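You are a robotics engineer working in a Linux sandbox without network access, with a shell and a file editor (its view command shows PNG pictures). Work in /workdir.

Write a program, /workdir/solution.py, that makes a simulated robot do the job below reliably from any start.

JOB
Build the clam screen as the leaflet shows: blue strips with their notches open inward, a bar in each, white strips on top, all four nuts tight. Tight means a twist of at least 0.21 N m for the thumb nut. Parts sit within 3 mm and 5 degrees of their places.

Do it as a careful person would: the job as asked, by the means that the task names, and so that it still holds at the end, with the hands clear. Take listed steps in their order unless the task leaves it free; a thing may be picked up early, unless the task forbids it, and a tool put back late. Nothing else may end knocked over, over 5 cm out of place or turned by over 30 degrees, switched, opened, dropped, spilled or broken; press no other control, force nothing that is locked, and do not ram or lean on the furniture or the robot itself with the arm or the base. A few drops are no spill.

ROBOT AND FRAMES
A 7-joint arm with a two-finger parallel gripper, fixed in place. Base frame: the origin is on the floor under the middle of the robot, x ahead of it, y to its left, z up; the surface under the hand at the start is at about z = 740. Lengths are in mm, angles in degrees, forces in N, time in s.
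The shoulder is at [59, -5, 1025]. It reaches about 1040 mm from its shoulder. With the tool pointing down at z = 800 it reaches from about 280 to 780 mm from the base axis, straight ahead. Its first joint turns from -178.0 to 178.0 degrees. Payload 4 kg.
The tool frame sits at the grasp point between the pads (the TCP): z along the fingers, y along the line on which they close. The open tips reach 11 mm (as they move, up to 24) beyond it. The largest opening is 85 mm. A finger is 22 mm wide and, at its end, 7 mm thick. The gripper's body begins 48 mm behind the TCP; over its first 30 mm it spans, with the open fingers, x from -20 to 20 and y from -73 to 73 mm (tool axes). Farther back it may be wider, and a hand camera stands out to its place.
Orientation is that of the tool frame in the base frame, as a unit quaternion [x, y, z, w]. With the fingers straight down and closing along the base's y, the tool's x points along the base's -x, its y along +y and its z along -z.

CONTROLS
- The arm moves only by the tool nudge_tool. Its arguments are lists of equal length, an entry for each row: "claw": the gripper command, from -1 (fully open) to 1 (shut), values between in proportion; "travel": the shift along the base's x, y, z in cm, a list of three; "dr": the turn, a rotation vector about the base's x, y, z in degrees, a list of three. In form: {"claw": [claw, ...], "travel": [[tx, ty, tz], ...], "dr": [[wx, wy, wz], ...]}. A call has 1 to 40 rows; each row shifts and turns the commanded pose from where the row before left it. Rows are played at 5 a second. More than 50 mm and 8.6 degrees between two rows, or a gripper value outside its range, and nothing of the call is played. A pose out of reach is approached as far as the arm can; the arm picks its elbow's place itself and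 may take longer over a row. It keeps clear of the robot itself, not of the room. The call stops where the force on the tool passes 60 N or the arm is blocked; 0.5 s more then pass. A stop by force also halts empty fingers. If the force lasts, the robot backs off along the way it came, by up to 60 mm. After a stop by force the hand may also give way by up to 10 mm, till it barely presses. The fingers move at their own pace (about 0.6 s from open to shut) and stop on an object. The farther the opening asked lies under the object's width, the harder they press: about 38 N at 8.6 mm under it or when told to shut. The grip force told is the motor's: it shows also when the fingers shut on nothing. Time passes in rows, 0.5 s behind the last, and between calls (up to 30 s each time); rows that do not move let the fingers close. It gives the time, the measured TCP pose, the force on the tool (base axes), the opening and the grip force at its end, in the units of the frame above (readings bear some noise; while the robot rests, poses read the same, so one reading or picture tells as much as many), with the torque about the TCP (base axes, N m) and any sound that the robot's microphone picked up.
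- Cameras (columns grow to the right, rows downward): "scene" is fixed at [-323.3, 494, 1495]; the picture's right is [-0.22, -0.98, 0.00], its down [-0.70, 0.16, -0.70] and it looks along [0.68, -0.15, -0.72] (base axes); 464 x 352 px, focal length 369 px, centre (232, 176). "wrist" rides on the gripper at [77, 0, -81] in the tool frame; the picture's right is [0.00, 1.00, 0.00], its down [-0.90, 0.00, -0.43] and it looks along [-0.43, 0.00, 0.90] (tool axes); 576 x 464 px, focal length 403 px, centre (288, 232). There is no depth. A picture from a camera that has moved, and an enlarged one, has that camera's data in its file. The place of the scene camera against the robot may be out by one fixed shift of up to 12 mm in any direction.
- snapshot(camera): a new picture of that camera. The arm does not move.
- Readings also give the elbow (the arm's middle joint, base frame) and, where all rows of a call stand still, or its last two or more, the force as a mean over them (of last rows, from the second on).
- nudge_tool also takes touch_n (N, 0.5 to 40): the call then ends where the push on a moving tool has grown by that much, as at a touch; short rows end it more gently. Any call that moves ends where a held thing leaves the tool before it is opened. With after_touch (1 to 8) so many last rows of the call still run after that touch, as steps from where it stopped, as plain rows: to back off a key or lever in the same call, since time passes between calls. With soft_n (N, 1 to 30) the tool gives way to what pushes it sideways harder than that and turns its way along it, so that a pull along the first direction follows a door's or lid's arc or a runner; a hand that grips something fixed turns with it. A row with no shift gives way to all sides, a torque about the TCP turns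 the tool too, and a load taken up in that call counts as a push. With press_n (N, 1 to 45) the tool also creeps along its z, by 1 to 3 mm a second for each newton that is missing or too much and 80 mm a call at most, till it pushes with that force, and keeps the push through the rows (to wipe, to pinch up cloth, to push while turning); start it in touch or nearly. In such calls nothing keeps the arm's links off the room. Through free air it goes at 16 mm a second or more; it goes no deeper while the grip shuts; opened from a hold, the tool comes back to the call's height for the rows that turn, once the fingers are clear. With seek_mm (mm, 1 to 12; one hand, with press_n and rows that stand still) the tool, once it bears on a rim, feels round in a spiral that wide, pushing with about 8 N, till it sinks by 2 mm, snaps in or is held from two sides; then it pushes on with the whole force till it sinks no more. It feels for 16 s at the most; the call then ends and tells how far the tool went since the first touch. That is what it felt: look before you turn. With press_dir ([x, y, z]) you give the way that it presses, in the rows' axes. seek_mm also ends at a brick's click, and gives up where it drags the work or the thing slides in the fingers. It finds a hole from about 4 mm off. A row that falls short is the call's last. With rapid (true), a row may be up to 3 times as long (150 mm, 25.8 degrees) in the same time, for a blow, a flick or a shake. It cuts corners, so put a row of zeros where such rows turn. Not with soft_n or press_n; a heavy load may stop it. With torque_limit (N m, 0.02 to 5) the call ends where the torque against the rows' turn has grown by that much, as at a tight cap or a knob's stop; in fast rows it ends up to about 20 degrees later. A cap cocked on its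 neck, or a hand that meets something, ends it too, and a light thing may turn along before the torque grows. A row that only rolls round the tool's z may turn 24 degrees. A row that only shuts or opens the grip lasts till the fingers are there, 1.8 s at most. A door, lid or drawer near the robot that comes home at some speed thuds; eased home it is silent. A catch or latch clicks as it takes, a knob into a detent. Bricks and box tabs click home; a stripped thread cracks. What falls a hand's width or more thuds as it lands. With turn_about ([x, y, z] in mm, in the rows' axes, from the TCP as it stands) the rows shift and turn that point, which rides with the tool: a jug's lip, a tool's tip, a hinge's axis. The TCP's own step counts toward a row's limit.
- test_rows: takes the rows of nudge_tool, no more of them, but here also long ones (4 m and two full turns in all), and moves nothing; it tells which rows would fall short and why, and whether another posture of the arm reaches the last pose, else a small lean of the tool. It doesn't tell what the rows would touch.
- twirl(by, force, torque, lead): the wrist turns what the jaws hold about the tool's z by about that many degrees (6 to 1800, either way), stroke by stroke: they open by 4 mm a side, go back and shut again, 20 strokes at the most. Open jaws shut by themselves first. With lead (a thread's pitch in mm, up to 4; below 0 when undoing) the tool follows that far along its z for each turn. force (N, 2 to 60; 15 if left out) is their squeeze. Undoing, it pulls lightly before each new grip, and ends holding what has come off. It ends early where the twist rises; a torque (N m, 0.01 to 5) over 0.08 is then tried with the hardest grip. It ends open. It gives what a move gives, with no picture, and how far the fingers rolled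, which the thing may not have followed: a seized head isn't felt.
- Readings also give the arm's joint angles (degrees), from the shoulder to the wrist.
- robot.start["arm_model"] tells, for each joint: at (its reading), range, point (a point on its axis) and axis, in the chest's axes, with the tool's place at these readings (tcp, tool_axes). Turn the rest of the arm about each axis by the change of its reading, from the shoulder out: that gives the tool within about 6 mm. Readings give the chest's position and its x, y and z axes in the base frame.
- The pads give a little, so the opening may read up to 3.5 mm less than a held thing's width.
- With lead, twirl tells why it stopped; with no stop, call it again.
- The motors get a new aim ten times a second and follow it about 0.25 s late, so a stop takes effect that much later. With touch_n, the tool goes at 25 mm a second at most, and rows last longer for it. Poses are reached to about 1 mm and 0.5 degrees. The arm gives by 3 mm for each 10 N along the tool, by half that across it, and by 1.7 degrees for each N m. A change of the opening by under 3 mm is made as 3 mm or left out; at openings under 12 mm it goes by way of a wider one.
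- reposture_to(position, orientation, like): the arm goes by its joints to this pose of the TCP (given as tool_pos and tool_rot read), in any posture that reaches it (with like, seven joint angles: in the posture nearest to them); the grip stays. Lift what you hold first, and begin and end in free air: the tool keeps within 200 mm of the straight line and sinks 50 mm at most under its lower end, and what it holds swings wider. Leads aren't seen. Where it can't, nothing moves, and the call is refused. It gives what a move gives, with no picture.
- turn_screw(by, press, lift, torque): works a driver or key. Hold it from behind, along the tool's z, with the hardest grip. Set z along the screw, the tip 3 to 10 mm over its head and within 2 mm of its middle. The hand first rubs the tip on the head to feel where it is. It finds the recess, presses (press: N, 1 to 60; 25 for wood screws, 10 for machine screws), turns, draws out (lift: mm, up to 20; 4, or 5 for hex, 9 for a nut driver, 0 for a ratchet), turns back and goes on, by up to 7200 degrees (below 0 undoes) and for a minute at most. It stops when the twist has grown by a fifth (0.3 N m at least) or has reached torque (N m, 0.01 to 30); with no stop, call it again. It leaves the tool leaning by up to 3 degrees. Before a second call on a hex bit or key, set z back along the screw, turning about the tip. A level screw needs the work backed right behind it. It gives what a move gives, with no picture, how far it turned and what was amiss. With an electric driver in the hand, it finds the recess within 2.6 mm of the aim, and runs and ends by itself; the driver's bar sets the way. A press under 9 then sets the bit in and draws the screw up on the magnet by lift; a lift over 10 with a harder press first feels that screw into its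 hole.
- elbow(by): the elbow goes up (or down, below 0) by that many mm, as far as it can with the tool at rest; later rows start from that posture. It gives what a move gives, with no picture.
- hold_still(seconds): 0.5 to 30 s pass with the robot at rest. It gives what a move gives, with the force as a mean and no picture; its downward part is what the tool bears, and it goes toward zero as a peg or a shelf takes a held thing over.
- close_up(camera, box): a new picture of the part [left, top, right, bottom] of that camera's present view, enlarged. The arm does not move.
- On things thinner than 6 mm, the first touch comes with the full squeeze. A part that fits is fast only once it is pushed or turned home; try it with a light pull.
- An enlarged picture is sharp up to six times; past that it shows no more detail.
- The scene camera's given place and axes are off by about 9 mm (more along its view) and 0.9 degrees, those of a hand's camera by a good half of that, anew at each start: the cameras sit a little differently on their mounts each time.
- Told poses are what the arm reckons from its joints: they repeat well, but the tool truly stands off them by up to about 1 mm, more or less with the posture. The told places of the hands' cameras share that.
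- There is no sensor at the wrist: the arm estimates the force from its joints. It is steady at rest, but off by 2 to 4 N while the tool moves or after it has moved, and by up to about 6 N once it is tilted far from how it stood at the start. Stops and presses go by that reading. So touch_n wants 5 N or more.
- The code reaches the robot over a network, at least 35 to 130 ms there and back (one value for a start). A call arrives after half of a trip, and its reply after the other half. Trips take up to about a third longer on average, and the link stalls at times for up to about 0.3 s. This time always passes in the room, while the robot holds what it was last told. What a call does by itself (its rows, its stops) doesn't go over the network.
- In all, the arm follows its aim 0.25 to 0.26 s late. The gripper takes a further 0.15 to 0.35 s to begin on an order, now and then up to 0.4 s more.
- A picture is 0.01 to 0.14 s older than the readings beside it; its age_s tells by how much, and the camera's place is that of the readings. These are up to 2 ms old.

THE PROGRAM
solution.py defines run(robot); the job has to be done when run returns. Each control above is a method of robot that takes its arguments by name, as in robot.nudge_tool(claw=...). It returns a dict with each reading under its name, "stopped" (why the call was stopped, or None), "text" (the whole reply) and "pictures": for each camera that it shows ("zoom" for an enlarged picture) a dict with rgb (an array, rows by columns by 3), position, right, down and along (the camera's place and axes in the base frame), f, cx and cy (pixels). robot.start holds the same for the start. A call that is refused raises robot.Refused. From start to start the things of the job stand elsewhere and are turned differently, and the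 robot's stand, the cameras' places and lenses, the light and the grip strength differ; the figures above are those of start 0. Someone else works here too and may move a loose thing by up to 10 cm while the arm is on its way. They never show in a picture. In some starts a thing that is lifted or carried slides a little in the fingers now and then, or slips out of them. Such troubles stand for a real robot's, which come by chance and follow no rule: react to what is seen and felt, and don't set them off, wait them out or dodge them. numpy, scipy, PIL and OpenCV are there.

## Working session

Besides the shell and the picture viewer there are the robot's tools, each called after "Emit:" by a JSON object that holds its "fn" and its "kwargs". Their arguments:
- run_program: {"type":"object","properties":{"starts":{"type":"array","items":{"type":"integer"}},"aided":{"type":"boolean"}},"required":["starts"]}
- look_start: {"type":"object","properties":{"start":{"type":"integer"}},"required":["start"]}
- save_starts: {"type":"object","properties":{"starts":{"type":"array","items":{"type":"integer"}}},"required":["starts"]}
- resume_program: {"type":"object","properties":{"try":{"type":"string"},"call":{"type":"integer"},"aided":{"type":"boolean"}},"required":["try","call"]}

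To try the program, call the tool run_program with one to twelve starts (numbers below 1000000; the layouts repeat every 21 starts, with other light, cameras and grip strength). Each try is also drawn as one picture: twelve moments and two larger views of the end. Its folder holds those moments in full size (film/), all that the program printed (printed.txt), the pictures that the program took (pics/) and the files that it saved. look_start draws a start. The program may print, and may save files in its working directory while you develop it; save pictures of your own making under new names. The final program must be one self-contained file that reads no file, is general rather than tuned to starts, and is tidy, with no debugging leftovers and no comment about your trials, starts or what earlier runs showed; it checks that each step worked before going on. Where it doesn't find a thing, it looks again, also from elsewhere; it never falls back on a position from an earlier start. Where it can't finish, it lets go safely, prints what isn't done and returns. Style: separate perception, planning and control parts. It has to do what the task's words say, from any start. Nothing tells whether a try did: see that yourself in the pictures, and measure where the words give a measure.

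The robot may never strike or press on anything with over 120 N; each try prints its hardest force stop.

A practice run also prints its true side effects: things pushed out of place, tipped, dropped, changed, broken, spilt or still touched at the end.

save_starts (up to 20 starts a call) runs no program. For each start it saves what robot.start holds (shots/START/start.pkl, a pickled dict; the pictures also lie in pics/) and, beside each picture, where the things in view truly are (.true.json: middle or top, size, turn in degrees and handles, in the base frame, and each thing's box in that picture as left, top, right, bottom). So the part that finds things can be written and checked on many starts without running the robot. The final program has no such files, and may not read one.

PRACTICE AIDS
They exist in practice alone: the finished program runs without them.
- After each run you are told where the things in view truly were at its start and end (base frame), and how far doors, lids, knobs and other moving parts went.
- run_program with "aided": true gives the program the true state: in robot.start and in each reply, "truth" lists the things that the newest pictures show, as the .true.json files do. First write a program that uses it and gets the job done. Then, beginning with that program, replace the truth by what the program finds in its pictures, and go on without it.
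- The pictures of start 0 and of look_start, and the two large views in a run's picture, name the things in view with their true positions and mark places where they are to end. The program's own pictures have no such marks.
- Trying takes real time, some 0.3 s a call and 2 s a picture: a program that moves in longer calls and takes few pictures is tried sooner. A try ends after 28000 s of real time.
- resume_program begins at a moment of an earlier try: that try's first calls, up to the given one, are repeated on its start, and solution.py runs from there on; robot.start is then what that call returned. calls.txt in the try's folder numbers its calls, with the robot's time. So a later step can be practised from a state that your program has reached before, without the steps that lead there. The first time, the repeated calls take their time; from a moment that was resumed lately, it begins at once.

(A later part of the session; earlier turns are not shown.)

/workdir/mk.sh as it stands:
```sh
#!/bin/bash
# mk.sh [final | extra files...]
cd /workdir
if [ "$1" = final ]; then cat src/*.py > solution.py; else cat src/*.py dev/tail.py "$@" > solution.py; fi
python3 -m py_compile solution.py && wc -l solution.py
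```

```bash
cd /workdir && sed -n 295,322p src/30_plan.py && cat src/50_build.py | head -330
```

```text
                if cost < np.inf:
                    tool = turned.pose @ self.tool_on(part, pitch, roll, OPENINGS[kind][0])
                    cost += (abs(pitch) / 7) ** 1.5 / 2 + abs(roll) / (10 if kind == "bar" else 2.5)
                    cost += max(self.reach.effort(tool), self.reach.effort(tool.at_height(TRANSIT)))
                    cost += 4 * (1 - part.score) + self._doubt(tool)
                    options.append((cost, part, turned, pitch, roll, way))
        options = sorted((option for option in options if option[0] < np.inf), key=lambda option: option[0])
        for margin in (3.0, 1.0):
            for _, part, turned, pitch, roll, way in options[:120]:
                for opening in OPENINGS[kind]:
                    pick = self.tool_on(part, pitch, roll, opening)
                    sight = self.sighting(part, pick.moved(HOVER * UP))
                    tools = [turned.pose @ tool for tool in (pick, pick.moved(8 * UP), pick.moved(HOVER * UP), sight)]
                    if self.clearance(tools, opening, but=part) > margin:
                        return part, Grasp(turned, sight, pick, self.tool_on(part, pitch, 0, opening), opening, way)
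        raise Trouble(f"found no way to take the {kind}")

    def rough_grasp(self, part):
        """The tool pose and opening for taking a strip or bar that lies anyhow."""
        kind, options = part.kind, []
        for pitch, roll, opening in itertools.product(PITCHES + (-32, 32), ROLLS[kind], OPENINGS[kind]):
            hold = self.tool_on(part, pitch, roll, opening)
            for turn, shift in itertools.product((0, 180), np.linspace(-0.42, 0.42, 13) * SIZE[kind][0]):
                tool = part.turned(turn).pose @ hold.moved((shift - hold.p[0], 0, 0))
                options.append((abs(pitch) / 10 + abs(roll) / 5 + (shift / 60) ** 2, tool, opening))
        return self._roomiest(options)

    def righting_grasp(self, nut):
# ------------------------------------------------------------------- the job

GRIP_WIDTH = {"blue": 22.0, "white": 22.0, "bar": 10.0, "nut": 26.5}
NUT_TORQUE, NUT_TORQUE_LEAST = 0.4, 0.28
WALL_SHOWN = 1.8  # how much of the blue wall a seated bar leaves in sight, at the least


class Builder:
    """Carries out the leaflet's steps and checks each of them."""

    def __init__(self, robot):
        self.arm = Arm(robot)
        self.eye = Eye(robot, self.arm)
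        self.scene = Scene()
        self.reach = Reach(robot.start)
        self.planner = Planner(self.scene, self.eye, self.reach)
        self.todo = seats()
        self.site = None      # where the frame was found to be within reach
        self.held = None      # the part in the fingers, in the tool's axes
        self.origin = None    # the tool's pose when it was taken off the table
        self.seat = None      # its seat, turned the way that it goes in
        self.lost = None      # a part that has fallen, about where it should be
        self.attempt = 0      # how often the present step has failed
        self.shaken = False   # whether something has fallen on the frame since its bars were checked
        self.placed = False   # whether a part has been left on the seat that is next to do

    def build(self):
        self.get_bearings()
        while self.todo:
            self.retry(self.fit, 12)
            self.scene.fitted.append(self.todo.pop(0))
            self.placed = False

    def retry(self, step, times):
        for self.attempt in range(times):
            try:
                return step()
            except Trouble as trouble:
                self.recover(trouble)
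                if self.attempt == times - 1:
                    raise

    def recover(self, trouble):
        """Takes note of a lost part, and lets go of anything that was caught by mistake."""
        if isinstance(trouble, Slip) and self.held:
            part, self.held = self.held.within(self.arm.pose), None
            self.placed = part.kind == self.todo[0].kind and span(part.pose.p, self.scene.frame(self.todo[0].pose.p)) < 10
            if not self.placed:
                self.lost = part.at(Pose.level(*part.pose.p[:2], TABLE, part.pose.heading))
        if not self.held and self.arm.pose.p[2] < TRANSIT - 3 and self.arm.opening == 0:
            self.arm.grip(self.arm.width + 12)

    # looking

    def travel(self, goal, opening=None):
        arm = self.arm
        routes = self.planner.routes(arm.aim, arm.joints[6], goal, max(arm.width, opening or 0), self.held)
        first = next(routes)
        route = first if arm.passes(first) else next(filter(arm.passes, routes), first)
        try:
            arm.follow(route, opening)
        except Shortfall:
            self.reach.shortfalls.append(goal)
            raise

    def look_from(self, tool):
        """A view from this pose, or from as near as the arm gets; high up, a poor posture is mended first."""
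        try:
            self.travel(tool, None if self.held else FULL_OPENING)
            hampered = self.arm.contorted
        except Shortfall:
            hampered = True
        if hampered and not self.held and self.arm.pose.p[2] > TRANSIT + 60:
            self.arm.straighten(self.reach.joints(tool))
        return self.eye.look()

    def look_at(self, points, distance, slants=()):
        """A view of these points; from another place each time that the step is tried again."""
        heading, distance = self.arm.pose.heading + 25 * self.attempt, distance * (1 + 0.06 * (self.attempt % 3))
        return self.look_from(self.planner.viewpoint(points, distance, heading, slants, self.held))

    def survey(self, shift=0.0):
        return [self.look_from(self.reach.pose(np.add(stance, (-shift, -shift, 0, 0, 0, 0)))) for stance in SURVEY]

    def get_bearings(self):
        """Finds everything, and learns from the frame how the camera sits on the hand."""
        views = []
        for shift in (0, 14, 7):
            views += self.survey(shift)
            self.eye.tie_to_arm(views)
            if self.scene.note_fixtures(views):
                break
        else:
            raise Trouble("can't find the frame and the leaflet")
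        self.retry(self.calibrate, 6)
        frame = self.scene.frame
        self.scene.note_fixtures(views)
        self.scene.frame = frame
        for view in views:
            self.scene.note_parts(view)
        self.scene.note_covered_table()

    def calibrate(self):
        views = [self.spot_frame()]
        for tool in self.planner.calibration_poses():
            views.append(self.look_from(tool))
            self.scene.frame = self.eye.calibrate(views, self.scene.frame, (14, 8, 4, 2, 1) if len(views) < 4 else (4, 2, 1))
        self.eye.tie_to_arm(views)

    def spot_frame(self):
        """Looks at the whole frame, following it if it has been moved."""
        for distance, within in ((330, 120), (420, 200), (480, 400)):
            known = self.scene.frame
            view = self.look_at(known(lattice(*[(-half, half) for half in FRAME_HALF], RAIL_TOP)), distance)
            view = view.without([self.held.within(view.tool)] if self.held else [])
            for _, pose in Chart(view, self.scene.inset).find("frame", known.p, within)[:1]:
                self.scene.frame = Pose.level(*pose.p[:2], TABLE, known.heading + wrap(pose.heading - known.heading, 180))
                if span(pose.p, known.p) < 30:
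                    return view
        raise Trouble("can't find the frame")

    def find_frame(self):
        view = self.spot_frame()
        self.scene.frame = Gauge(view).frame(self.scene.frame, self.scene.covers, 4.0)
        return view

    # the frame

    def frame_in_reach(self):
        """Whether all work on the frame can be done where it is; once that is so, a slight shift doesn't count."""
        frame, site = self.scene.frame, self.site
        if site and span(frame.p, site.p) < 8 and abs(site.turn_to(frame)[2]) < 2:
            return True
        self.site = frame if self.planner.workable(frame) else None
        return self.site is not None

    def bring_frame_in_reach(self):
        for _ in range(10):
            if self.frame_in_reach():
                return
            self.clear_or_draw()
        raise DeadEnd("can't bring the frame within reach")

    def clear_or_draw(self):
        """Takes one nut out of the frame's way or, if none is, draws the frame nearer."""
        goal = self.planner.frame_move()
        blocking = self.planner.in_the_way(goal)
        if blocking and not self.held:
            nuts = [nut for nut in self.look_for(blocking[0]) if span(nut.pose.p, blocking[0].pose.p) < 25]
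            if not nuts:
                return
            self.pick(nuts, None)
        if self.held:
            self.scene.loose.append(self.set_down(goal))
            return
        self.scene.note_parts(self.find_frame())
        if self.planner.in_the_way(goal):
            return
        hold, width, place = self.planner.frame_hold(goal)
        tool = self.scene.frame @ hold
        self.travel(tool.moved(40 * UP), width + 16)
        if self.arm.lower_to(tool.p[2]) or abs(self.arm.grip(0) - width) > 4:
            raise Trouble("didn't get hold of the frame")
        self.arm.move(place @ hold, pace=8)
        self.scene.frame = place
        self.arm.grip(width + 16)
        self.find_frame()

    # taking parts

    def look_for(self, part):
        """Looks at the place of a loose part; returns the parts of its kind that are seen whole there."""
        view = self.look_at(part.outline(12), 300)
        self.scene.forget(part)
        seen = [other for other in self.scene.note_parts(view) if other.kind == part.kind]
        if part.kind == "blue":
            for other in seen:
                other.wall = Gauge(view).wall_side(other.pose)
        return seen

    def find(self, seat):
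        """Parts for this seat, freshly seen; if none is where it was, the table is searched."""
        for shift in (None, 5, 14, 9):
            views = self.survey(shift) if shift else []
            for view in views:
                self.scene.note_parts(view)
            for _ in range(COUNT[seat.kind] + 2):
                known = self.scene.of_kind(seat.kind)
                if known and (seen := self.look_for(self.planner.easiest(known, seat))):
                    return seen
            strangers = [part for view in views if (part := self.scene.stranger_in(view, seat.kind))]
            if strangers and shift > 5:
                self.lost = max(strangers, key=lambda part: part.score - 0.1 * self.planner.misses_on(part))
                raise Trouble(f"a {seat.kind} part lies askew")
        raise DeadEnd(f"can't find a loose {seat.kind} part")

    def fetch(self, seat):
        """Finds and takes a part for this seat; one that can't be taken as it lies counts as fallen."""
        parts = self.find(seat)
        handy = [part for part in parts if self.planner.can_take(part, seat)]
        if not handy:
            self.lost = min(parts, key=self.planner.misses_on)
            self.scene.forget(self.lost)
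            raise Trouble(f"the {seat.kind} part lies awkwardly")
        self.pick(handy, seat)

    def pick(self, parts, seat):
        """Takes the easiest of these parts, in a way that suits the seat."""
        source, grasp = self.planner.grasp(parts, seat)
        try:
            self.held = self.close_on(grasp)
        except Trouble:
            self.planner.failed_picks.append(grasp.part.pose @ grasp.pick)
            raise
        self.seat = grasp.seat
        if source in self.scene.loose:
            self.origin = self.arm.pose
        self.scene.forget(source)
        self.arm.rise(24, pace=8)

    def close_on(self, grasp):
        """Measures the part from close by and shuts the fingers on it; returns it in the tool's axes."""
        part, arm = grasp.part, self.arm
        self.travel(part.pose @ grasp.sight, grasp.opening)
        for _ in range(3):
            measured = Gauge(self.eye.look()).part(part, held=False)
            part = part.at(Pose.level(*measured.p[:2], part.pose.p[2], measured.heading))
            sight = part.pose @ grasp.sight
            if span(sight.p, arm.aim.p) < 4 and abs(arm.aim.turn_to(sight)[2]) < 2:
                break
            arm.move(sight)
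        tool = part.pose @ grasp.pick
        arm.feel(tool.moved((HOVER - 4) * UP), tool, pace=6)
        rest = arm.pose.p[2] - tool.p[2]
        if rest > 3 and grasp.pick(finger_points(grasp.opening))[:, 2].min() + rest > 3.5:
            raise Trouble(f"the fingers met something beside the {part.kind} part")
        if rest > 2:
            arm.move(arm.aim.at_height(arm.pose.p[2]))
        if not -3.5 < arm.grip(0) - GRIP_WIDTH[part.kind] < 2.5:
            raise Trouble(f"missed the {part.kind} part")
        return part.at(grasp.hold.moved(rest * UP).inverse)

    def gauge_held(self, view):
        """Measures how the held part sits. Across the pads it can only be in the middle, and a bar in line."""
        grip = Gauge(view).part(self.held.within(view.tool), held=True).inverse @ view.tool
        x, y, z = grip.p
        if abs(y) > 3:
            raise Trouble(f"the {self.held.kind} part sits askew in the fingers")
        turn = self.held.pose.R.T if self.held.kind == "bar" else grip.R
        self.held = self.held.at(Pose((x, 0, z), turn).inverse)

    def let_go(self, opening):
        self.arm.grip(opening)
        self.held = None

    def set_down(self, frame):
        """Puts the held part on a free spot, off the frame's way to this place, or else back where it lay."""
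        place = self.planner.free_spot(self.held, frame)
        tool = place @ self.held.pose.inverse if place else self.origin
        self.travel(tool.moved(HOVER * UP))
        self.arm.lower_to(tool.p[2] - 2, pace=3)
        part = self.held.within(tool)
        self.let_go(OPENINGS[part.kind][0 if part.kind == "nut" else -1])
        return part.at(Pose.level(*part.pose.p[:2], TABLE, part.pose.heading))

    # fallen parts

    def retrieve(self):
        """Finds where the lost part has landed, and moves it till it lies the right way up and in the open."""
        for _ in range(6):
            sightings = self.sight_lost()
            if not sightings:
                break
            part = nut_lie(sightings) if self.lost.kind == "nut" else triangulate(sightings)
            flat = self.scene.lying_flat([view for view, _ in sightings], part)
            if flat and self.planner.can_take(flat, self.todo[0] if flat.kind == self.todo[0].kind else None):
                self.scene.loose.append(flat)
                break
            if part.kind == "nut":
                self.grab_to_right(part, *self.planner.righting_grasp(part))
            else:
                self.grab(part, *self.planner.rough_grasp(part))
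            self.lost = self.set_down(self.scene.frame)
        self.lost = None

    def sight_lost(self):
        """Views of the lost part from above and from its sides, each with the part as seen; none if it isn't near."""
        view = self.look_at(self.lost.outline(80), 340)
        first = self.scene.stranger_in(view, self.lost.kind, self.lost.pose.p, 170)
        if first is None:
            return []
        self.lost, sightings = first, [(view, first)]
        self.shaken |= frame_area(self.scene.frame).distance(first.outline()) < 20
        for side in (0, 120, 240) if first.kind == "nut" else (90, 270):
            view = self.look_at(first.outline(20), 240, [unit(first.pose.heading + side)])
            if part := self.scene.stranger_in(view, first.kind, first.pose.p, 36):
                sightings.append((view, part))
        return sightings

    def grab(self, part, tool, opening):
        """Takes hold of a part whose pose is only roughly known, reaching deeper after each miss."""
        room = tool(finger_points(GRIP_WIDTH[part.kind]))[:, 2].min() - TABLE - 1
        deeper = min(1 + 3 * self.planner.misses_on(part), room)
        self.planner.failed_picks.append(tool)
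        self.travel(tool.moved(HOVER * UP), opening)
        self.arm.lower_to(tool.p[2] - deeper, pace=3)
        if not 6 < self.arm.grip(0) < GRIP_WIDTH[part.kind] + 4:
            raise Trouble(f"missed the fallen {part.kind} part")
        self.origin = self.arm.pose
        self.held = part.within(self.origin.inverse)
        self.arm.rise(30, pace=8)

    def grab_to_right(self, nut, tool, opening, pitch):
        """Takes a fallen nut, and notes it as if it were held level when the hand has this pitch."""
        self.grab(nut, tool, opening)
        swung = hand_pose(self.origin.p, hand_angles(self.origin)[0], pitch)
        points = (swung @ self.held.pose)(nut_outline())
        lowest = min(points[:, 2].min(), swung(finger_points(self.arm.width))[:, 2].min() - 2)
        self.held = nut.at(swung.inverse @ Pose.level(*points.mean(0)[:2], lowest, swung.heading))

    # fitting parts

    def fit(self):
        """Fills the next seat. Further attempts look for the frame anew, and some take a fresh grip."""
        seat = self.todo[0]
        if self.attempt:
            self.find_frame()
        if self.held and (self.attempt % 3 == 2 or self.lost or not self.frame_in_reach()):
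            self.lost = self.set_down(self.scene.frame)
        if self.lost:
```

```bash
cd /workdir && sed -n 330,560p src/50_build.py; cat dev/tail.py; cat dev/ed.py; cat /tmp/x7.py
```

```text
        if self.lost:
            self.retrieve()
        self.bring_frame_in_reach()
        insert, finish = {"bar": (self.seat_bar, self.check_bar), "nut": (self.seat_nut, self.tighten)}.get(
            seat.kind, (self.seat_strip, self.check_strip))
        if not self.placed:
            if not self.held:
                if self.shaken and seat.kind == "white":
                    self.review_bars()
                self.fetch(seat)
            self.line_up()
            insert()
            self.placed = True
        finish(seat)

    def tool_for(self, place):
        """The tool's pose that puts the held part at this place in the frame's axes."""
        return self.scene.frame @ place @ self.held.pose.inverse

    def line_up(self):
        """Measures the held part and the frame in one picture."""
        self.travel(self.tool_for(beside(self.seat)))
        view = self.eye.look()
        self.gauge_held(view)
        self.scene.frame = Gauge(view).frame(self.scene.frame, self.scene.covers + [self.held.within(view.tool)])

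    def hover(self, height):
        """Holds the part exactly over its seat, with its underside this far above the table."""
        mark = self.held.pose((STUD_X if self.held.kind in ("blue", "white") else 0, 0, 0))
        self.arm.settle(self.tool_for(self.seat.pose.at_height(height)), mark)

    def underside(self):
        """How high the held part is above the table."""
        return (self.arm.pose @ self.held.pose).p[2] - TABLE

    def lower_held(self, height, pace=4.0, force=Arm.TOUCH):
        self.arm.lower_to(self.arm.pose.p[2] + height - self.underside(), pace, force)

    def work_down(self, height):
        """Lowers the held strip, circling where a hole catches; returns whether both got down to this height."""
        holes = lattice((-STUD_X, STUD_X), 0, 0)
        for attempt in range(5):
            if attempt:
                self.arm.circle()
            self.lower_held(min(height, self.underside() - 1), pace=2, force=7)
            view = self.eye.look()
            self.gauge_held(view)
            if self.held.within(view.tool).pose(holes)[:, 2].max() < TABLE + height + 3:
                return True
        return False

    def work_home(self):
        """Works the held strip over the studs' shoulders; if one end stays up, lifts it level again.

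        A hole that rests on a shoulder only tips the strip in the fingers, too slightly to be felt or seen.
        """
        home = SEAT[self.seat.kind]
        self.work_down(STUD_SHOULDER - 5.5)
        self.arm.circle()
        self.lower_held(home - 1, force=10)
        if self.underside() < home + 4:
            return True
        self.gauge_held(self.eye.look())
        self.arm.move(self.tool_for(self.seat.pose.at_height(STUD_SHOULDER + 3)), pace=4)
        self.gauge_held(self.eye.look())
        return False

    def seat_strip(self):
        self.hover(STUD_TOP + 4)
        if not self.work_down(STUD_TOP - 8):
            raise Trouble("the strip didn't pass over both studs")
        if not any(self.work_home() for _ in range(3)):
            raise Trouble("the strip catches on a stud's shoulder")
        if self.seat.kind == "blue":
            outward = self.scene.frame.R[:, 1] * np.sign(self.seat.pose.p[1])
            self.arm.feel(self.arm.aim.moved(1.2 * outward), pace=0.6)
        self.let_go(36)

    def seat_bar(self):
        self.hover(SEAT["bar"] + 14)
        self.lower_held(SEAT["bar"] - 3, pace=3)
        if self.underside() > SEAT["bar"] + 2.2:
            self.arm.sway(3 * self.scene.frame.R[:, 1])
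        if self.underside() > SEAT["bar"] + 3:
            raise Trouble("the bar didn't drop into its notches")
        self.let_go(22)

    def seat_nut(self):
        """Sets the nut on its stud. Feeling for the stud may draw the frame along."""
        self.hover(STUD_TOP + 4)
        entered = STUD_TOP - NUT_ENTRY + 2.5
        self.lower_held(STUD_TOP - NUT_ENTRY - 3, pace=2)
        if self.underside() > entered:
            self.arm.seek(3)
        if self.underside() > entered:
            raise Trouble("the nut didn't find the stud")
        drawn = self.held.within(self.arm.pose).pose.p - self.scene.frame(self.seat.pose.p)
        self.scene.frame = self.scene.frame.moved(drawn * (1, 1, 0))
        self.let_go(44)

    # checking and finishing parts

    def missing(self, seat):
        """Notes that the seat is empty after all, and that its part may lie nearby."""
        self.placed, self.lost = False, seat.within(self.scene.frame)
        return Trouble(f"the {seat.kind} part isn't on its seat")

    def take_off(self, part, seat):
        self.pick([part], seat)
        self.placed = False

    def inspect(self, seat, distance, slanted):
        """Looks at a seat; returns a gauge for the picture, and the part as it should lie."""
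        part = seat.within(self.scene.frame)
        view = self.look_at(part.outline(8), distance, [side * part.pose.R[:, 1] for side in (-1, 1) if slanted])
        self.scene.frame = Gauge(view).frame(self.scene.frame, self.scene.covers + [part])
        return Gauge(view), seat.within(self.scene.frame)

    def check_strip(self, seat):
        """Sees that the strip lies flat, and makes sure by touch if the picture leaves a doubt."""
        gauge, strip = self.inspect(seat, 240, slanted=True)
        lift = gauge.strip_lift(strip)
        if lift is None:
            raise self.missing(seat)
        if lift > 2 and not any(self.press_home(strip, way) for way in (90, 0, 45, 135)):
            self.take_off(strip, seat)
            raise Trouble(f"the {seat.kind} strip binds on the studs")

    def press_home(self, strip, way):
        """Presses on a strip's ends and rubs those that hang on a stud; returns whether both were down."""
        down = True
        for x in (22 - STUD_X, STUD_X - 22):
            if self.touch_top(strip.pose((x, 0, SIZE[strip.kind][2])), strip.pose.heading, 14) > 4:
                self.arm.sway(2.5 * unit(strip.pose.heading + way))
                down = False
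        return down

    def check_bar(self, seat):
        gauge, bar = self.inspect(seat, 200, slanted=False)
        wall = gauge.wall_beyond(bar)
        if wall is None:
            raise self.missing(seat)
        if wall < WALL_SHOWN:
            self.take_off(bar, seat)
            raise Trouble("the bar rests on a wall")

    def review_bars(self):
        """Checks the bars again while they lie open; one that has been knocked out becomes the next to do."""
        fitted = self.scene.fitted
        for seat in [seat for seat in fitted if seat.kind == "bar" and fitted[-1].kind == "bar"]:
            gauge, bar = self.inspect(seat, 200, slanted=False)
            if (gauge.wall_beyond(bar) or 0) < WALL_SHOWN:
                fitted.remove(seat)
                self.todo.insert(0, seat)
                self.placed = True
                raise Trouble("a bar has left its notches")
        self.shaken = False

    def touch_top(self, point, heading, force=Arm.TOUCH):
        """Presses the shut fingers down onto a point; returns how far above it they stop."""
        tool = self.planner.upright(point + fingertip(0) * UP, heading)
        self.travel(tool.at_height(TRANSIT), 0)
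        self.arm.lower_to(tool.p[2] - 5, force=force)
        return self.arm.pose.p[2] - tool.p[2]

    def tighten(self, seat):
        nut = seat.within(self.scene.frame)
        nut = nut.at(Pose.level(*nut.pose.p, self.arm.pose.heading))
        grip = self.planner.tool_on(nut, 0, 0, 44)
        self.travel((nut.pose @ grip).at_height(TRANSIT), 44)
        try:
            tool = Gauge(self.eye.look()).part(nut, held=False) @ grip
        except Trouble:
            raise self.missing(seat) from None
        self.arm.settle(tool.moved(16 * UP))
        self.arm.lower_to(tool.p[2])
        if self.arm.pose.p[2] > tool.p[2] + 3:
            raise Trouble("the fingers met something beside the nut")
        way = seat.pose.p[2] - SEAT["nut"]
        if self.screw_down(way) < way - 1.5:
            top = np.r_[tool.p[:2], TABLE + SEAT["nut"] + SIZE["nut"][2]]
            if self.touch_top(top, self.arm.pose.heading) > 3.3:
                raise Trouble("the nut has stuck before reaching the strip")

    def screw_down(self, way):
        """Turns the nut till it is tight; returns how far along the thread the fingers have turned.

        Beyond the nut's whole way they can only be slipping, and the lesser torque will do.
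        """
        gone = 0.0
        for _ in range(6):
            turn, tight = self.arm.twirl(NUT_TORQUE if gone < way + 0.6 else NUT_TORQUE_LEAST)
            gone += turn / 360 * THREAD
            if tight:
                return gone
        raise Trouble("the nut doesn't get tight")

    def withdraw(self):
        """Puts down what is still held, and takes the hand up and clear of the work."""
        if self.held:
            self.set_down(self.scene.frame)
        self.travel(self.reach.pose((self.reach.azimuth(self.arm.pose.p), 470, TABLE + 330, 0, 0, 0)))


def run(robot):
    builder = Builder(robot)
    try:
        builder.build()
    except (Trouble, DeadEnd, robot.Refused) as trouble:
        missing = ", ".join(seat.kind for seat in builder.todo)
        print(f"Not finished: {trouble}. Still to fit: {missing}.")
    try:
        builder.retry(builder.withdraw, 3)
    except (Trouble, robot.Refused) as trouble:
        print(f"Could not withdraw the hand: {trouble}.")


# ---- dev logging
import warnings; warnings.simplefilter("ignore")
import pickle as _pk, time as _tm, traceback as _tb
np.set_printoptions(suppress=True, linewidth=200, precision=2)
_LOG = open("log.txt", "w", buffering=1); _S = dict(t=0.0, calls=0, pic=0, depth=0, b=None); _REC = []
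def _say(*a): print(f"{_S['t']:7.1f} c{_S['calls']:<4}" + " " * _S["depth"], *a, file=_LOG)
def _fmt(x):
    if isinstance(x, Pose): return str(np.r_[x.p, Rotation.from_matrix(x.R).as_euler("ZYX", degrees=True)])
    if isinstance(x, Part): return f"{x.kind}{_fmt(x.pose)}w{x.wall}"
    if isinstance(x, View): return f"pic{x.index}"
    if isinstance(x, (list, tuple)): return "[" + ",".join(map(_fmt, x[:4])) + "]"
    if isinstance(x, Grasp): return f"pick{x.pick.p}{np.array(hand_angles(x.pick))} o{x.opening}"
    if isinstance(x, float): return f"{x:.2f}"
    if isinstance(x, np.ndarray) and x.size > 6: return "pts"
    return str(x)[:100]
class _Robot:
    def __init__(s, r): s._r = r; s.start = r.start; s.Refused = r.Refused
    def __getattr__(s, name):
        def call(**k):
            _S["calls"] += 1
            try: o = getattr(s._r, name)(**k)
            except s._r.Refused as e: _S["calls"] -= 1; _say("REFUSED", name, e); raise
            _S["t"] = o.get("time", _S["t"])
            if o.get("truth"): _S["truth"] = _S["last"] = o["truth"]
            extra = {x: o[x] for x in o if x not in ("stopped", "text", "time", "tool_pos", "tool_rot", "wrist_force", "wrist_torque", "width", "grasp_force", "joint angles", "elbow", "chest position", "chest axes", "pictures", "truth", "mean force") and not x.startswith("joints allow")}
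            if name == "test_rows":
                if "fall short" in o["text"]: _say("? test", o["text"][:200])
            elif name != "snapshot":
                opts = {x: k[x] for x in k if x not in ("claw", "travel", "dr")}
                odd = [l for l in o["text"].split("\n") if ":" not in l[:60]]
                _say(".", name[:5], len(k.get("claw", "")), opts or "", o["tool_pos"], "F", o["wrist_force"], "w", o["width"], "q", [round(q) for q in o["joint angles"]], (o["stopped"] or "")[:110], extra or "", [l[:200] for l in odd if l != o["stopped"]] or "")
            return o
        return call
def _wrap(cls, name, quiet=False):
    f = getattr(cls, name)
    def g(self, *a, **k):
        if not quiet: _say(">", name, *map(_fmt, a), self.attempt if name == "fit" else "")
        if cls is Builder and name in ("fit", "seat_strip", "seat_bar", "seat_nut", "tighten", "withdraw", "retrieve"): _checkpoint(name)
        if cls is Gauge: _REC.append((name, self.view.index, _pk.dumps((a, k))))
        if name in ("check_strip", "check_bar", "tighten"): _say("  u", round(_S.get("u", 0), 1))
        if name == "let_go" and self.held: _S["u"] = (self.arm.pose @ self.held.pose).p[2] - TABLE
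        _S["depth"] += 1
        try: r = f(self, *a, **k)
        except Trouble as e:
            _S["depth"] -= 1
            if not getattr(e, "told", 0): _say("!! TROUBLE", name, f"pic{_S['pic']}", e); e.told = 1
            raise
        _S["depth"] -= 1
        if quiet: _say("=", name, f"pic{_S['pic']}", _fmt(r))
        if name == "part" and k.get("held"): g_ = r.inverse @ self.view.tool; _say("  grip", g_.p, np.array(hand_angles(g_)))
        if cls is Eye and name == "calibrate": _say("  mount", _fmt(self.nominal.inverse @ self.mount))
        if name in ("get_bearings",): _say("  leaflet", _fmt(self.scene.leaflet), [(p.kind, round(p.score, 2)) for p in self.scene.loose]); _say("  nuts", [p.pose.p for p in self.scene.of_kind("nut")])
        return r
    setattr(cls, name, g)
_VIEWS = {}; _CHECK = []
def _checkpoint(name):
    b = _S["b"]
    _CHECK.append((name, _S["calls"], _pk.dumps(dict(b={k: v for k, v in b.__dict__.items() if k not in ("arm", "eye", "scene", "reach", "planner", "get_bearings")}, scene=b.scene.__dict__, eye={k: v for k, v in b.eye.__dict__.items() if k not in ("robot", "arm")}, claw=b.arm.opening, aim=b.arm.aim, reach=b.reach.__dict__))))
_look = Eye.look
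def _look2(self):
    v = _look(self); _S["pic"] += 1; v.index = _S["pic"]
    _VIEWS[v.index] = dict(call=_S["calls"], width=self.arm.width, reading=(v.reading.p, v.reading.R), eye=[(self.nominal.p, self.nominal.R), (self.mount.p, self.mount.R), self.offset], table=self.table_colour, truth=_S.pop("truth", None))
    return v
Eye.look = _look2
for _n, _f in list(vars(Builder).items()):
    if callable(_f) and _n not in ("__init__", "retry", "travel", "look_from", "look_at", "tool_for", "build", "lower_held", "bring_frame_in_reach", "frame_in_reach", "missing", "inspect"): _wrap(Builder, _n, _n in ("gauge_held", "underside", "touch_top", "work_down", "work_home"))
for _n, _f in list(vars(Gauge).items()):
    if callable(_f) and _n[0] != "_": _wrap(Gauge, _n, True)
_tri = triangulate
def triangulate(s):
    r = _tri(s); _REC.append(("tri", s[0][0].index, _pk.dumps((([(v.index, p) for v, p in s], r), {}))))
    _say("= triangulate", [(v.index, round(p.score, 2)) for v, p in s], _fmt(r), r.axis[:, 2] - TABLE, "truth", sorted([(round(span(t["centre"], r.pose.p)), t["centre"], t["yaw"]) for t in _S.get("last") or []])[:1]); return r
_nl = nut_lie
def nut_lie(s):
    r = _nl(s); _REC.append(("lie2", s[0][0].index, _pk.dumps((([(v.index, p) for v, p in s], r), {}))))
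    _say("= nut_lie", [v.index for v, _ in s], meeting_point(s), r.pose((0, 0, 8.5)), "tilt", round(r.pose.tilt), round(bearing(r.pose.R[:, 2]))); return r
_wrap(Planner, "righting_grasp", True); _wrap(Planner, "free_spot", True); _wrap(Scene, "stranger_in", True); _wrap(Scene, "lying_flat", True); _wrap(Eye, "calibrate", True); _wrap(Planner, "grasp", True); _wrap(Planner, "frame_move", True)
_init = Builder.__init__
def _init2(self, robot):
    if _RESUME: robot.start = dict(robot.start, **_RESUME["start"])
    _init(self, robot); _S["b"] = self
    if _RESUME:
        import base64, io
        class U(_pk.Unpickler):
            def find_class(s, m, n): return globals()[n] if n in ("Pose", "Part", "Grasp") else super().find_class(m, n)
        st = U(io.BytesIO(base64.b64decode(_RESUME["state"]))).load()
        self.__dict__.update(st["b"]); self.scene.__dict__.update(st["scene"]); self.eye.__dict__.update(st["eye"]); self.arm.opening = st["claw"]; self.arm.holding = bool(self.held); self.arm.aim = st["aim"]; self.reach.__dict__.update(st["reach"])
        self.get_bearings = lambda: None; _S["calls"] = _RESUME["call"]
Builder.__init__ = _init2
_run = run
def run(robot):
    import sys, types
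    m = sys.modules.setdefault(Pose.__module__, types.ModuleType(Pose.__module__))
    for c in (Pose, Part, Grasp): setattr(m, c.__name__, c)
    try: _run(_Robot(robot))
    except Exception: _say(_tb.format_exc()); raise
    finally:
        _say("cpu", _tm.process_time()); _pk.dump(dict(views=_VIEWS, rec=_REC, check=_CHECK), open("log.pkl", "wb"))
        print("troubles:", sum("!! TROUBLE" in l for l in open("log.txt")))
_RESUME = None
def sub(f,old,new):
    s=open(f).read(); assert old in s,(f,old[:70]); open(f,'w').write(s.replace(old,new))
def cut(f,a,b,new):
    s=open(f).read(); i=s.index(a); j=s.index(b,i) if b else len(s); open(f,'w').write(s[:i]+new+s[j:])
H,V,G,P,A,B=['/workdir/src/'+n+'.py' for n in ('00_head','10_view','20_gauge','30_plan','40_arm','50_build')]
T='/workdir/dev/tail.py'

_lu = Builder.line_up; _DROP = dict(n=0, done=set())
def _line_up(self):
    key = len(self.todo)
    if key not in _DROP["done"]:
        _DROP["done"].add(key); arm = self.arm; _DROP["n"] += 1
        route = next(self.planner.routes(arm.aim, arm.joints[6], self.tool_for(beside(self.seat)), arm.width, self.held))
        r = (5, 6, 4, 7, 5, 3, 6)[_DROP["n"] % 7]; route = (route + route[-1:] * 9)[:r + 1]
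        arm._play(route, [0] * (r - 2) + [arm.width + 14] * 3); arm.grip(0); _say("EXP drop", self.held.kind, r)
        raise Slip("test drop")
    _lu(self)
Builder.line_up = _line_up
Builder.tighten = lambda self, seat: None
```

```bash
cd /workdir && ./mk.sh final && rm -rf /tmp/src_037 && cp -r src /tmp/src_037
```

```text
2104 solution.py
```

Emit:
{"fn": "run_program", "kwargs": {"starts": [4211,4226]}}

```text
start 4211: the program ran to its end; ended at 1459 s after 481 calls; force stops 0; side effects: none; picture: runs/039_start4211/film.png
truly, at the start (base frame, mm): screen frame middle [412.0, 419.0, 769.0], turned -41.0 degrees; steel bar middle [124.0, 764.0, 750.0], turned -42.0 degrees; steel bar middle [144.0, 742.0, 750.0], turned -42.0 degrees; steel bar middle [167.0, 722.0, 750.0], turned -42.0 degrees; steel bar middle [192.0, 705.0, 750.0], turned -42.0 degrees; steel bar middle [214.0, 685.0, 750.0], turned -42.0 degrees; steel bar middle [234.0, 663.0, 750.0], turned -42.0 degrees; steel bar middle [255.0, 641.0, 750.0], turned -42.0 degrees; steel bar middle [278.0, 622.0, 750.0], turned -42.0 degrees; notched strip middle [574.0, 271.0, 748.0], turned 45.0 degrees; clamp strip middle [662.0, 152.0, 745.0], turned 46.0 degrees; notched strip middle [572.0, 183.0, 748.0], turned 50.0 degrees; clamp strip middle [733.0, 85.0, 745.0], turned 45.0 degrees; thumb nut middle [117.0, 564.0, 748.0], turned 89.0 degrees; thumb nut middle [234.0, 378.0, 748.0], turned 150.0 degrees; thumb nut middle [366.0, 227.0, 748.0], turned -167.0 degrees
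truly, at the end (base frame, mm): screen frame middle [412.0, 420.0, 769.0], turned -41.0 degrees; steel bar middle [331.0, 491.0, 770.0], turned 139.0 degrees; steel bar middle [354.0, 471.0, 770.0], turned 139.0 degrees; steel bar middle [377.0, 450.0, 770.0], turned -41.0 degrees; steel bar middle [400.0, 430.0, 770.0], turned -41.0 degrees; steel bar middle [447.0, 389.0, 770.0], turned -41.0 degrees; steel bar middle [424.0, 410.0, 770.0], turned -41.0 degrees; steel bar middle [470.0, 369.0, 770.0], turned -41.0 degrees; steel bar middle [493.0, 349.0, 770.0], turned -41.0 degrees; notched strip middle [469.0, 484.0, 768.0], turned -41.0 degrees; clamp strip middle [357.0, 356.0, 780.0], turned 139.0 degrees; notched strip middle [356.0, 355.0, 768.0], turned 139.0 degrees; clamp strip middle [468.0, 484.0, 780.0], turned -41.0 degrees; thumb nut middle [248.0, 450.0, 794.0], turned 53.0 degrees; thumb nut middle [576.0, 390.0, 794.0], turned 123.0 degrees; thumb nut middle [360.0, 578.0, 794.0], turned -169.0 degrees

start 4226: the program ran to its end; ended at 1449 s after 456 calls; force stops 0; side effects: none; picture: runs/039_start4226/film.png
truly, at the start (base frame, mm): screen frame middle [421.0, 483.0, 769.0], turned -35.0 degrees; steel bar middle [37.0, 735.0, 750.0], turned -16.0 degrees; steel bar middle [65.0, 724.0, 750.0], turned -16.0 degrees; steel bar middle [94.0, 717.0, 750.0], turned -16.0 degrees; steel bar middle [124.0, 712.0, 750.0], turned -16.0 degrees; steel bar middle [153.0, 704.0, 750.0], turned -16.0 degrees; steel bar middle [181.0, 693.0, 750.0], turned -16.0 degrees; steel bar middle [209.0, 682.0, 750.0], turned -16.0 degrees; steel bar middle [238.0, 676.0, 750.0], turned -16.0 degrees; notched strip middle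 [527.0, 264.0, 748.0], turned 46.0 degrees; clamp strip middle [594.0, 177.0, 745.0], turned 44.0 degrees; notched strip middle [541.0, 204.0, 748.0], turned 43.0 degrees; clamp strip middle [660.0, 57.0, 745.0], turned -116.0 degrees; thumb nut middle [351.0, 260.0, 748.0], turned 152.0 degrees; thumb nut middle [251.0, 303.0, 748.0], turned 0.0 degrees; thumb nut middle [340.0, 334.0, 748.0], turned -124.0 degrees
truly, at the end (base frame, mm): screen frame middle [420.0, 484.0, 769.0], turned -36.0 degrees; steel bar middle [331.0, 547.0, 770.0], turned -35.0 degrees; steel bar middle [357.0, 529.0, 770.0], turned -35.0 degrees; steel bar middle [382.0, 510.0, 770.0], turned -36.0 degrees; steel bar middle [407.0, 493.0, 770.0], turned -35.0 degrees; steel bar middle [432.0, 475.0, 770.0], turned -35.0 degrees; steel bar middle [457.0, 457.0, 770.0], turned -35.0 degrees; steel bar middle [508.0, 422.0, 770.0], turned -35.0 degrees; steel bar middle [483.0, 438.0, 770.0], turned -35.0 degrees; notched strip middle [370.0, 414.0, 768.0], turned 144.0 degrees; clamp strip middle [371.0, 415.0, 780.0], turned -35.0 degrees; notched strip middle [469.0, 554.0, 768.0], turned -36.0 degrees; clamp strip middle [469.0, 553.0, 780.0], turned -36.0 degrees; thumb nut middle [585.0, 470.0, 794.0], turned 39.0 degrees; thumb nut middle [353.0, 636.0, 794.0], turned 93.0 degrees; thumb nut middle [254.0, 498.0, 794.0], turned -156.0 degrees
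```

```bash
cd /workdir && ls -dt runs/* | head -12; cat runs/039_*/printed.txt; ls -la --time-style=full-iso src /tmp/x*.py dev | head -80; diff -r /tmp/src_035 src
```

```text
runs/039_start4211
runs/039_start4226
runs/036_start136
runs/036_start137
runs/036_start138
runs/036_start134
runs/035_start3019
runs/035_start3029
runs/035_start3014
runs/035_start134
runs/035_start3022
runs/033_start134
-rw-r--r-- 1 agent agent   52 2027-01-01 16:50:44.380580531 +0000 /tmp/x1.py
-rw-r--r-- 1 agent agent 1456 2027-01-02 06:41:06.034649179 +0000 /tmp/x10.py
-rw-r--r-- 1 agent agent 1186 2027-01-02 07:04:57.770981216 +0000 /tmp/x11.py
-rw-r--r-- 1 agent agent  201 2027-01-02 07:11:22.255849721 +0000 /tmp/x12.py
-rw-r--r-- 1 agent agent  857 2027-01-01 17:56:37.883470194 +0000 /tmp/x2.py
-rw-r--r-- 1 agent agent  858 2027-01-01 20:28:22.901137736 +0000 /tmp/x3.py
-rw-r--r-- 1 agent agent 2363 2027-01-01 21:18:41.925388832 +0000 /tmp/x4.py
-rw-r--r-- 1 agent agent  830 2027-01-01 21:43:31.529451661 +0000 /tmp/x5.py
-rw-r--r-- 1 agent agent 2466 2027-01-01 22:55:26.341799428 +0000 /tmp/x6.py
-rw-r--r-- 1 agent agent  638 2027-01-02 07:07:01.003795489 +0000 /tmp/x7.py
-rw-r--r-- 1 agent agent  701 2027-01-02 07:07:01.003881119 +0000 /tmp/x8.py
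-rw-r--r-- 1 agent agent  441 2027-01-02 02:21:38.323297562 +0000 /tmp/x9.py

dev:
total 132
drwxr-xr-x 2 agent agent  4096 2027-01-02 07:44:55.789277101 +0000 .
drwxr-xr-x 9 agent agent  4096 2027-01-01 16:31:25.248661817 +0000 ..
-rw-r--r-- 1 agent agent  3742 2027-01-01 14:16:16.485152940 +0000 base.py
-rw-r--r-- 1 agent agent  1356 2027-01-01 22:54:46.117713697 +0000 catch.py
-rw-r--r-- 1 agent agent   298 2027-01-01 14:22:39.464335957 +0000 dump.py
-rw-r--r-- 1 agent agent   369 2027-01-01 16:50:41.704710595 +0000 ed.py
-rw-r--r-- 1 agent agent  1172 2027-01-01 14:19:25.384327771 +0000 geo.py
-rw-r--r-- 1 agent agent  2984 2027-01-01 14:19:51.348328866 +0000 geo2.py
-rw-r--r-- 1 agent agent  3043 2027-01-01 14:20:16.276329917 +0000 geo3.py
-rw-r--r-- 1 agent agent  3906 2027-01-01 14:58:01.637855583 +0000 geo4.py
-rw-r--r-- 1 agent agent 14760 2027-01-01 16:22:04.494999713 +0000 layouts.pkl
-rw-r--r-- 1 agent agent  3956 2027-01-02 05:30:35.989493317 +0000 lib.py
-rw-r--r-- 1 agent agent  1070 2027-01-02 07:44:55.792861404 +0000 light.py
-rw-r--r-- 1 agent agent   673 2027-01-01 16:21:48.996174728 +0000 mk_layouts.py
-rw-r--r-- 1 agent agent   482 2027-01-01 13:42:46.072870392 +0000 mont.py
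-rw-r--r-- 1 agent agent   844 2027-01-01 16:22:04.580638169 +0000 plot_layouts.py
-rw-r--r-- 1 agent agent   626 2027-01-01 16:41:13.002545799 +0000 rep.py
-rw-r--r-- 1 agent agent   703 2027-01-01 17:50:10.548338841 +0000 res.py
-rwxr-xr-x 1 agent agent   487 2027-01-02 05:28:31.606628439 +0000 show.sh
-rwxr-xr-x 1 agent agent   726 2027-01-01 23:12:25.433811109 +0000 sum.sh
-rw-r--r-- 1 agent agent  1260 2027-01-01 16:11:22.972478771 +0000 t_chart.py
-rw-r--r-- 1 agent agent   922 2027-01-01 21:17:08.373384886 +0000 t_find.py
-rw-r--r-- 1 agent agent  1201 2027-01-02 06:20:02.980179793 +0000 t_fuzz.py
-rw-r--r-- 1 agent agent  2055 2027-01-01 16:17:46.693445390 +0000 t_g1.py
-rw-r--r-- 1 agent agent  1217 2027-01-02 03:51:46.076583106 +0000 t_lie.py
-rw-r--r-- 1 agent agent  1411 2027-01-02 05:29:20.193506694 +0000 t_nuts.py
-rw-r--r-- 1 agent agent  2387 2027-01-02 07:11:12.029808556 +0000 t_plan.py
-rw-r--r-- 1 agent agent  7002 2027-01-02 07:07:01.004073109 +0000 tail.py
-rwxr-xr-x 1 agent agent   327 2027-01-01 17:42:32.172841789 +0000 tr.sh

src:
total 124
drwxr-xr-x 2 agent agent  4096 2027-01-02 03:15:23.592279953 +0000 .
drwxr-xr-x 9 agent agent  4096 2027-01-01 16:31:25.248661817 +0000 ..
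-rw-r--r-- 1 agent agent  7070 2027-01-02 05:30:35.988818667 +0000 00_head.py
-rw-r--r-- 1 agent agent 14234 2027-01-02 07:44:55.789186031 +0000 10_view.py
-rw-r--r-- 1 agent agent 24722 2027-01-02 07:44:55.789277101 +0000 20_gauge.py
-rw-r--r-- 1 agent agent 25311 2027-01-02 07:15:01.229212123 +0000 30_plan.py
-rw-r--r-- 1 agent agent  6162 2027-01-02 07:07:01.003528619 +0000 40_arm.py
-rw-r--r-- 1 agent agent 24928 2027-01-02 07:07:01.003615739 +0000 50_build.py
diff -r /tmp/src_035/10_view.py src/10_view.py
98a99
>         blue_hue = np.maximum(blueness / light, (blue - red) / 180)  # the latter holds where the blue channel is full
101a103
>             "blue hue": blue_hue,
103c105
<             "grey": ramp(greenness / light, 0.8, 0.15) * ramp(blueness / light, 0.65, 0.3),
---
>             "grey": ramp(greenness / light, 0.8, 0.15) * ramp(blue_hue, 0.65, 0.3),
113c115
<         return cv2.merge([ramp(-tones["steel"] / light, 0.15, 0.8), ramp(tones["blue"] / light, 0.3, 0.65),
---
>         return cv2.merge([ramp(-tones["steel"] / light, 0.15, 0.8), ramp(tones["blue hue"], 0.3, 0.65),
diff -r /tmp/src_035/20_gauge.py src/20_gauge.py
86,87c86,87
<         agreeing = trace.agreeing(pose).sum()
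<         if agreeing < max(10, 0.45 * trace.in_sight.sum()):
---
>         agreeing, ends = trace.agreeing(pose), trace.in_sight & (FRAME_EDGES[:, 1, 0] != 0)
>         if agreeing.sum() < max(10, 0.45 * trace.in_sight.sum()) or agreeing[ends].sum() < 0.4 * ends.sum() - 5:
```

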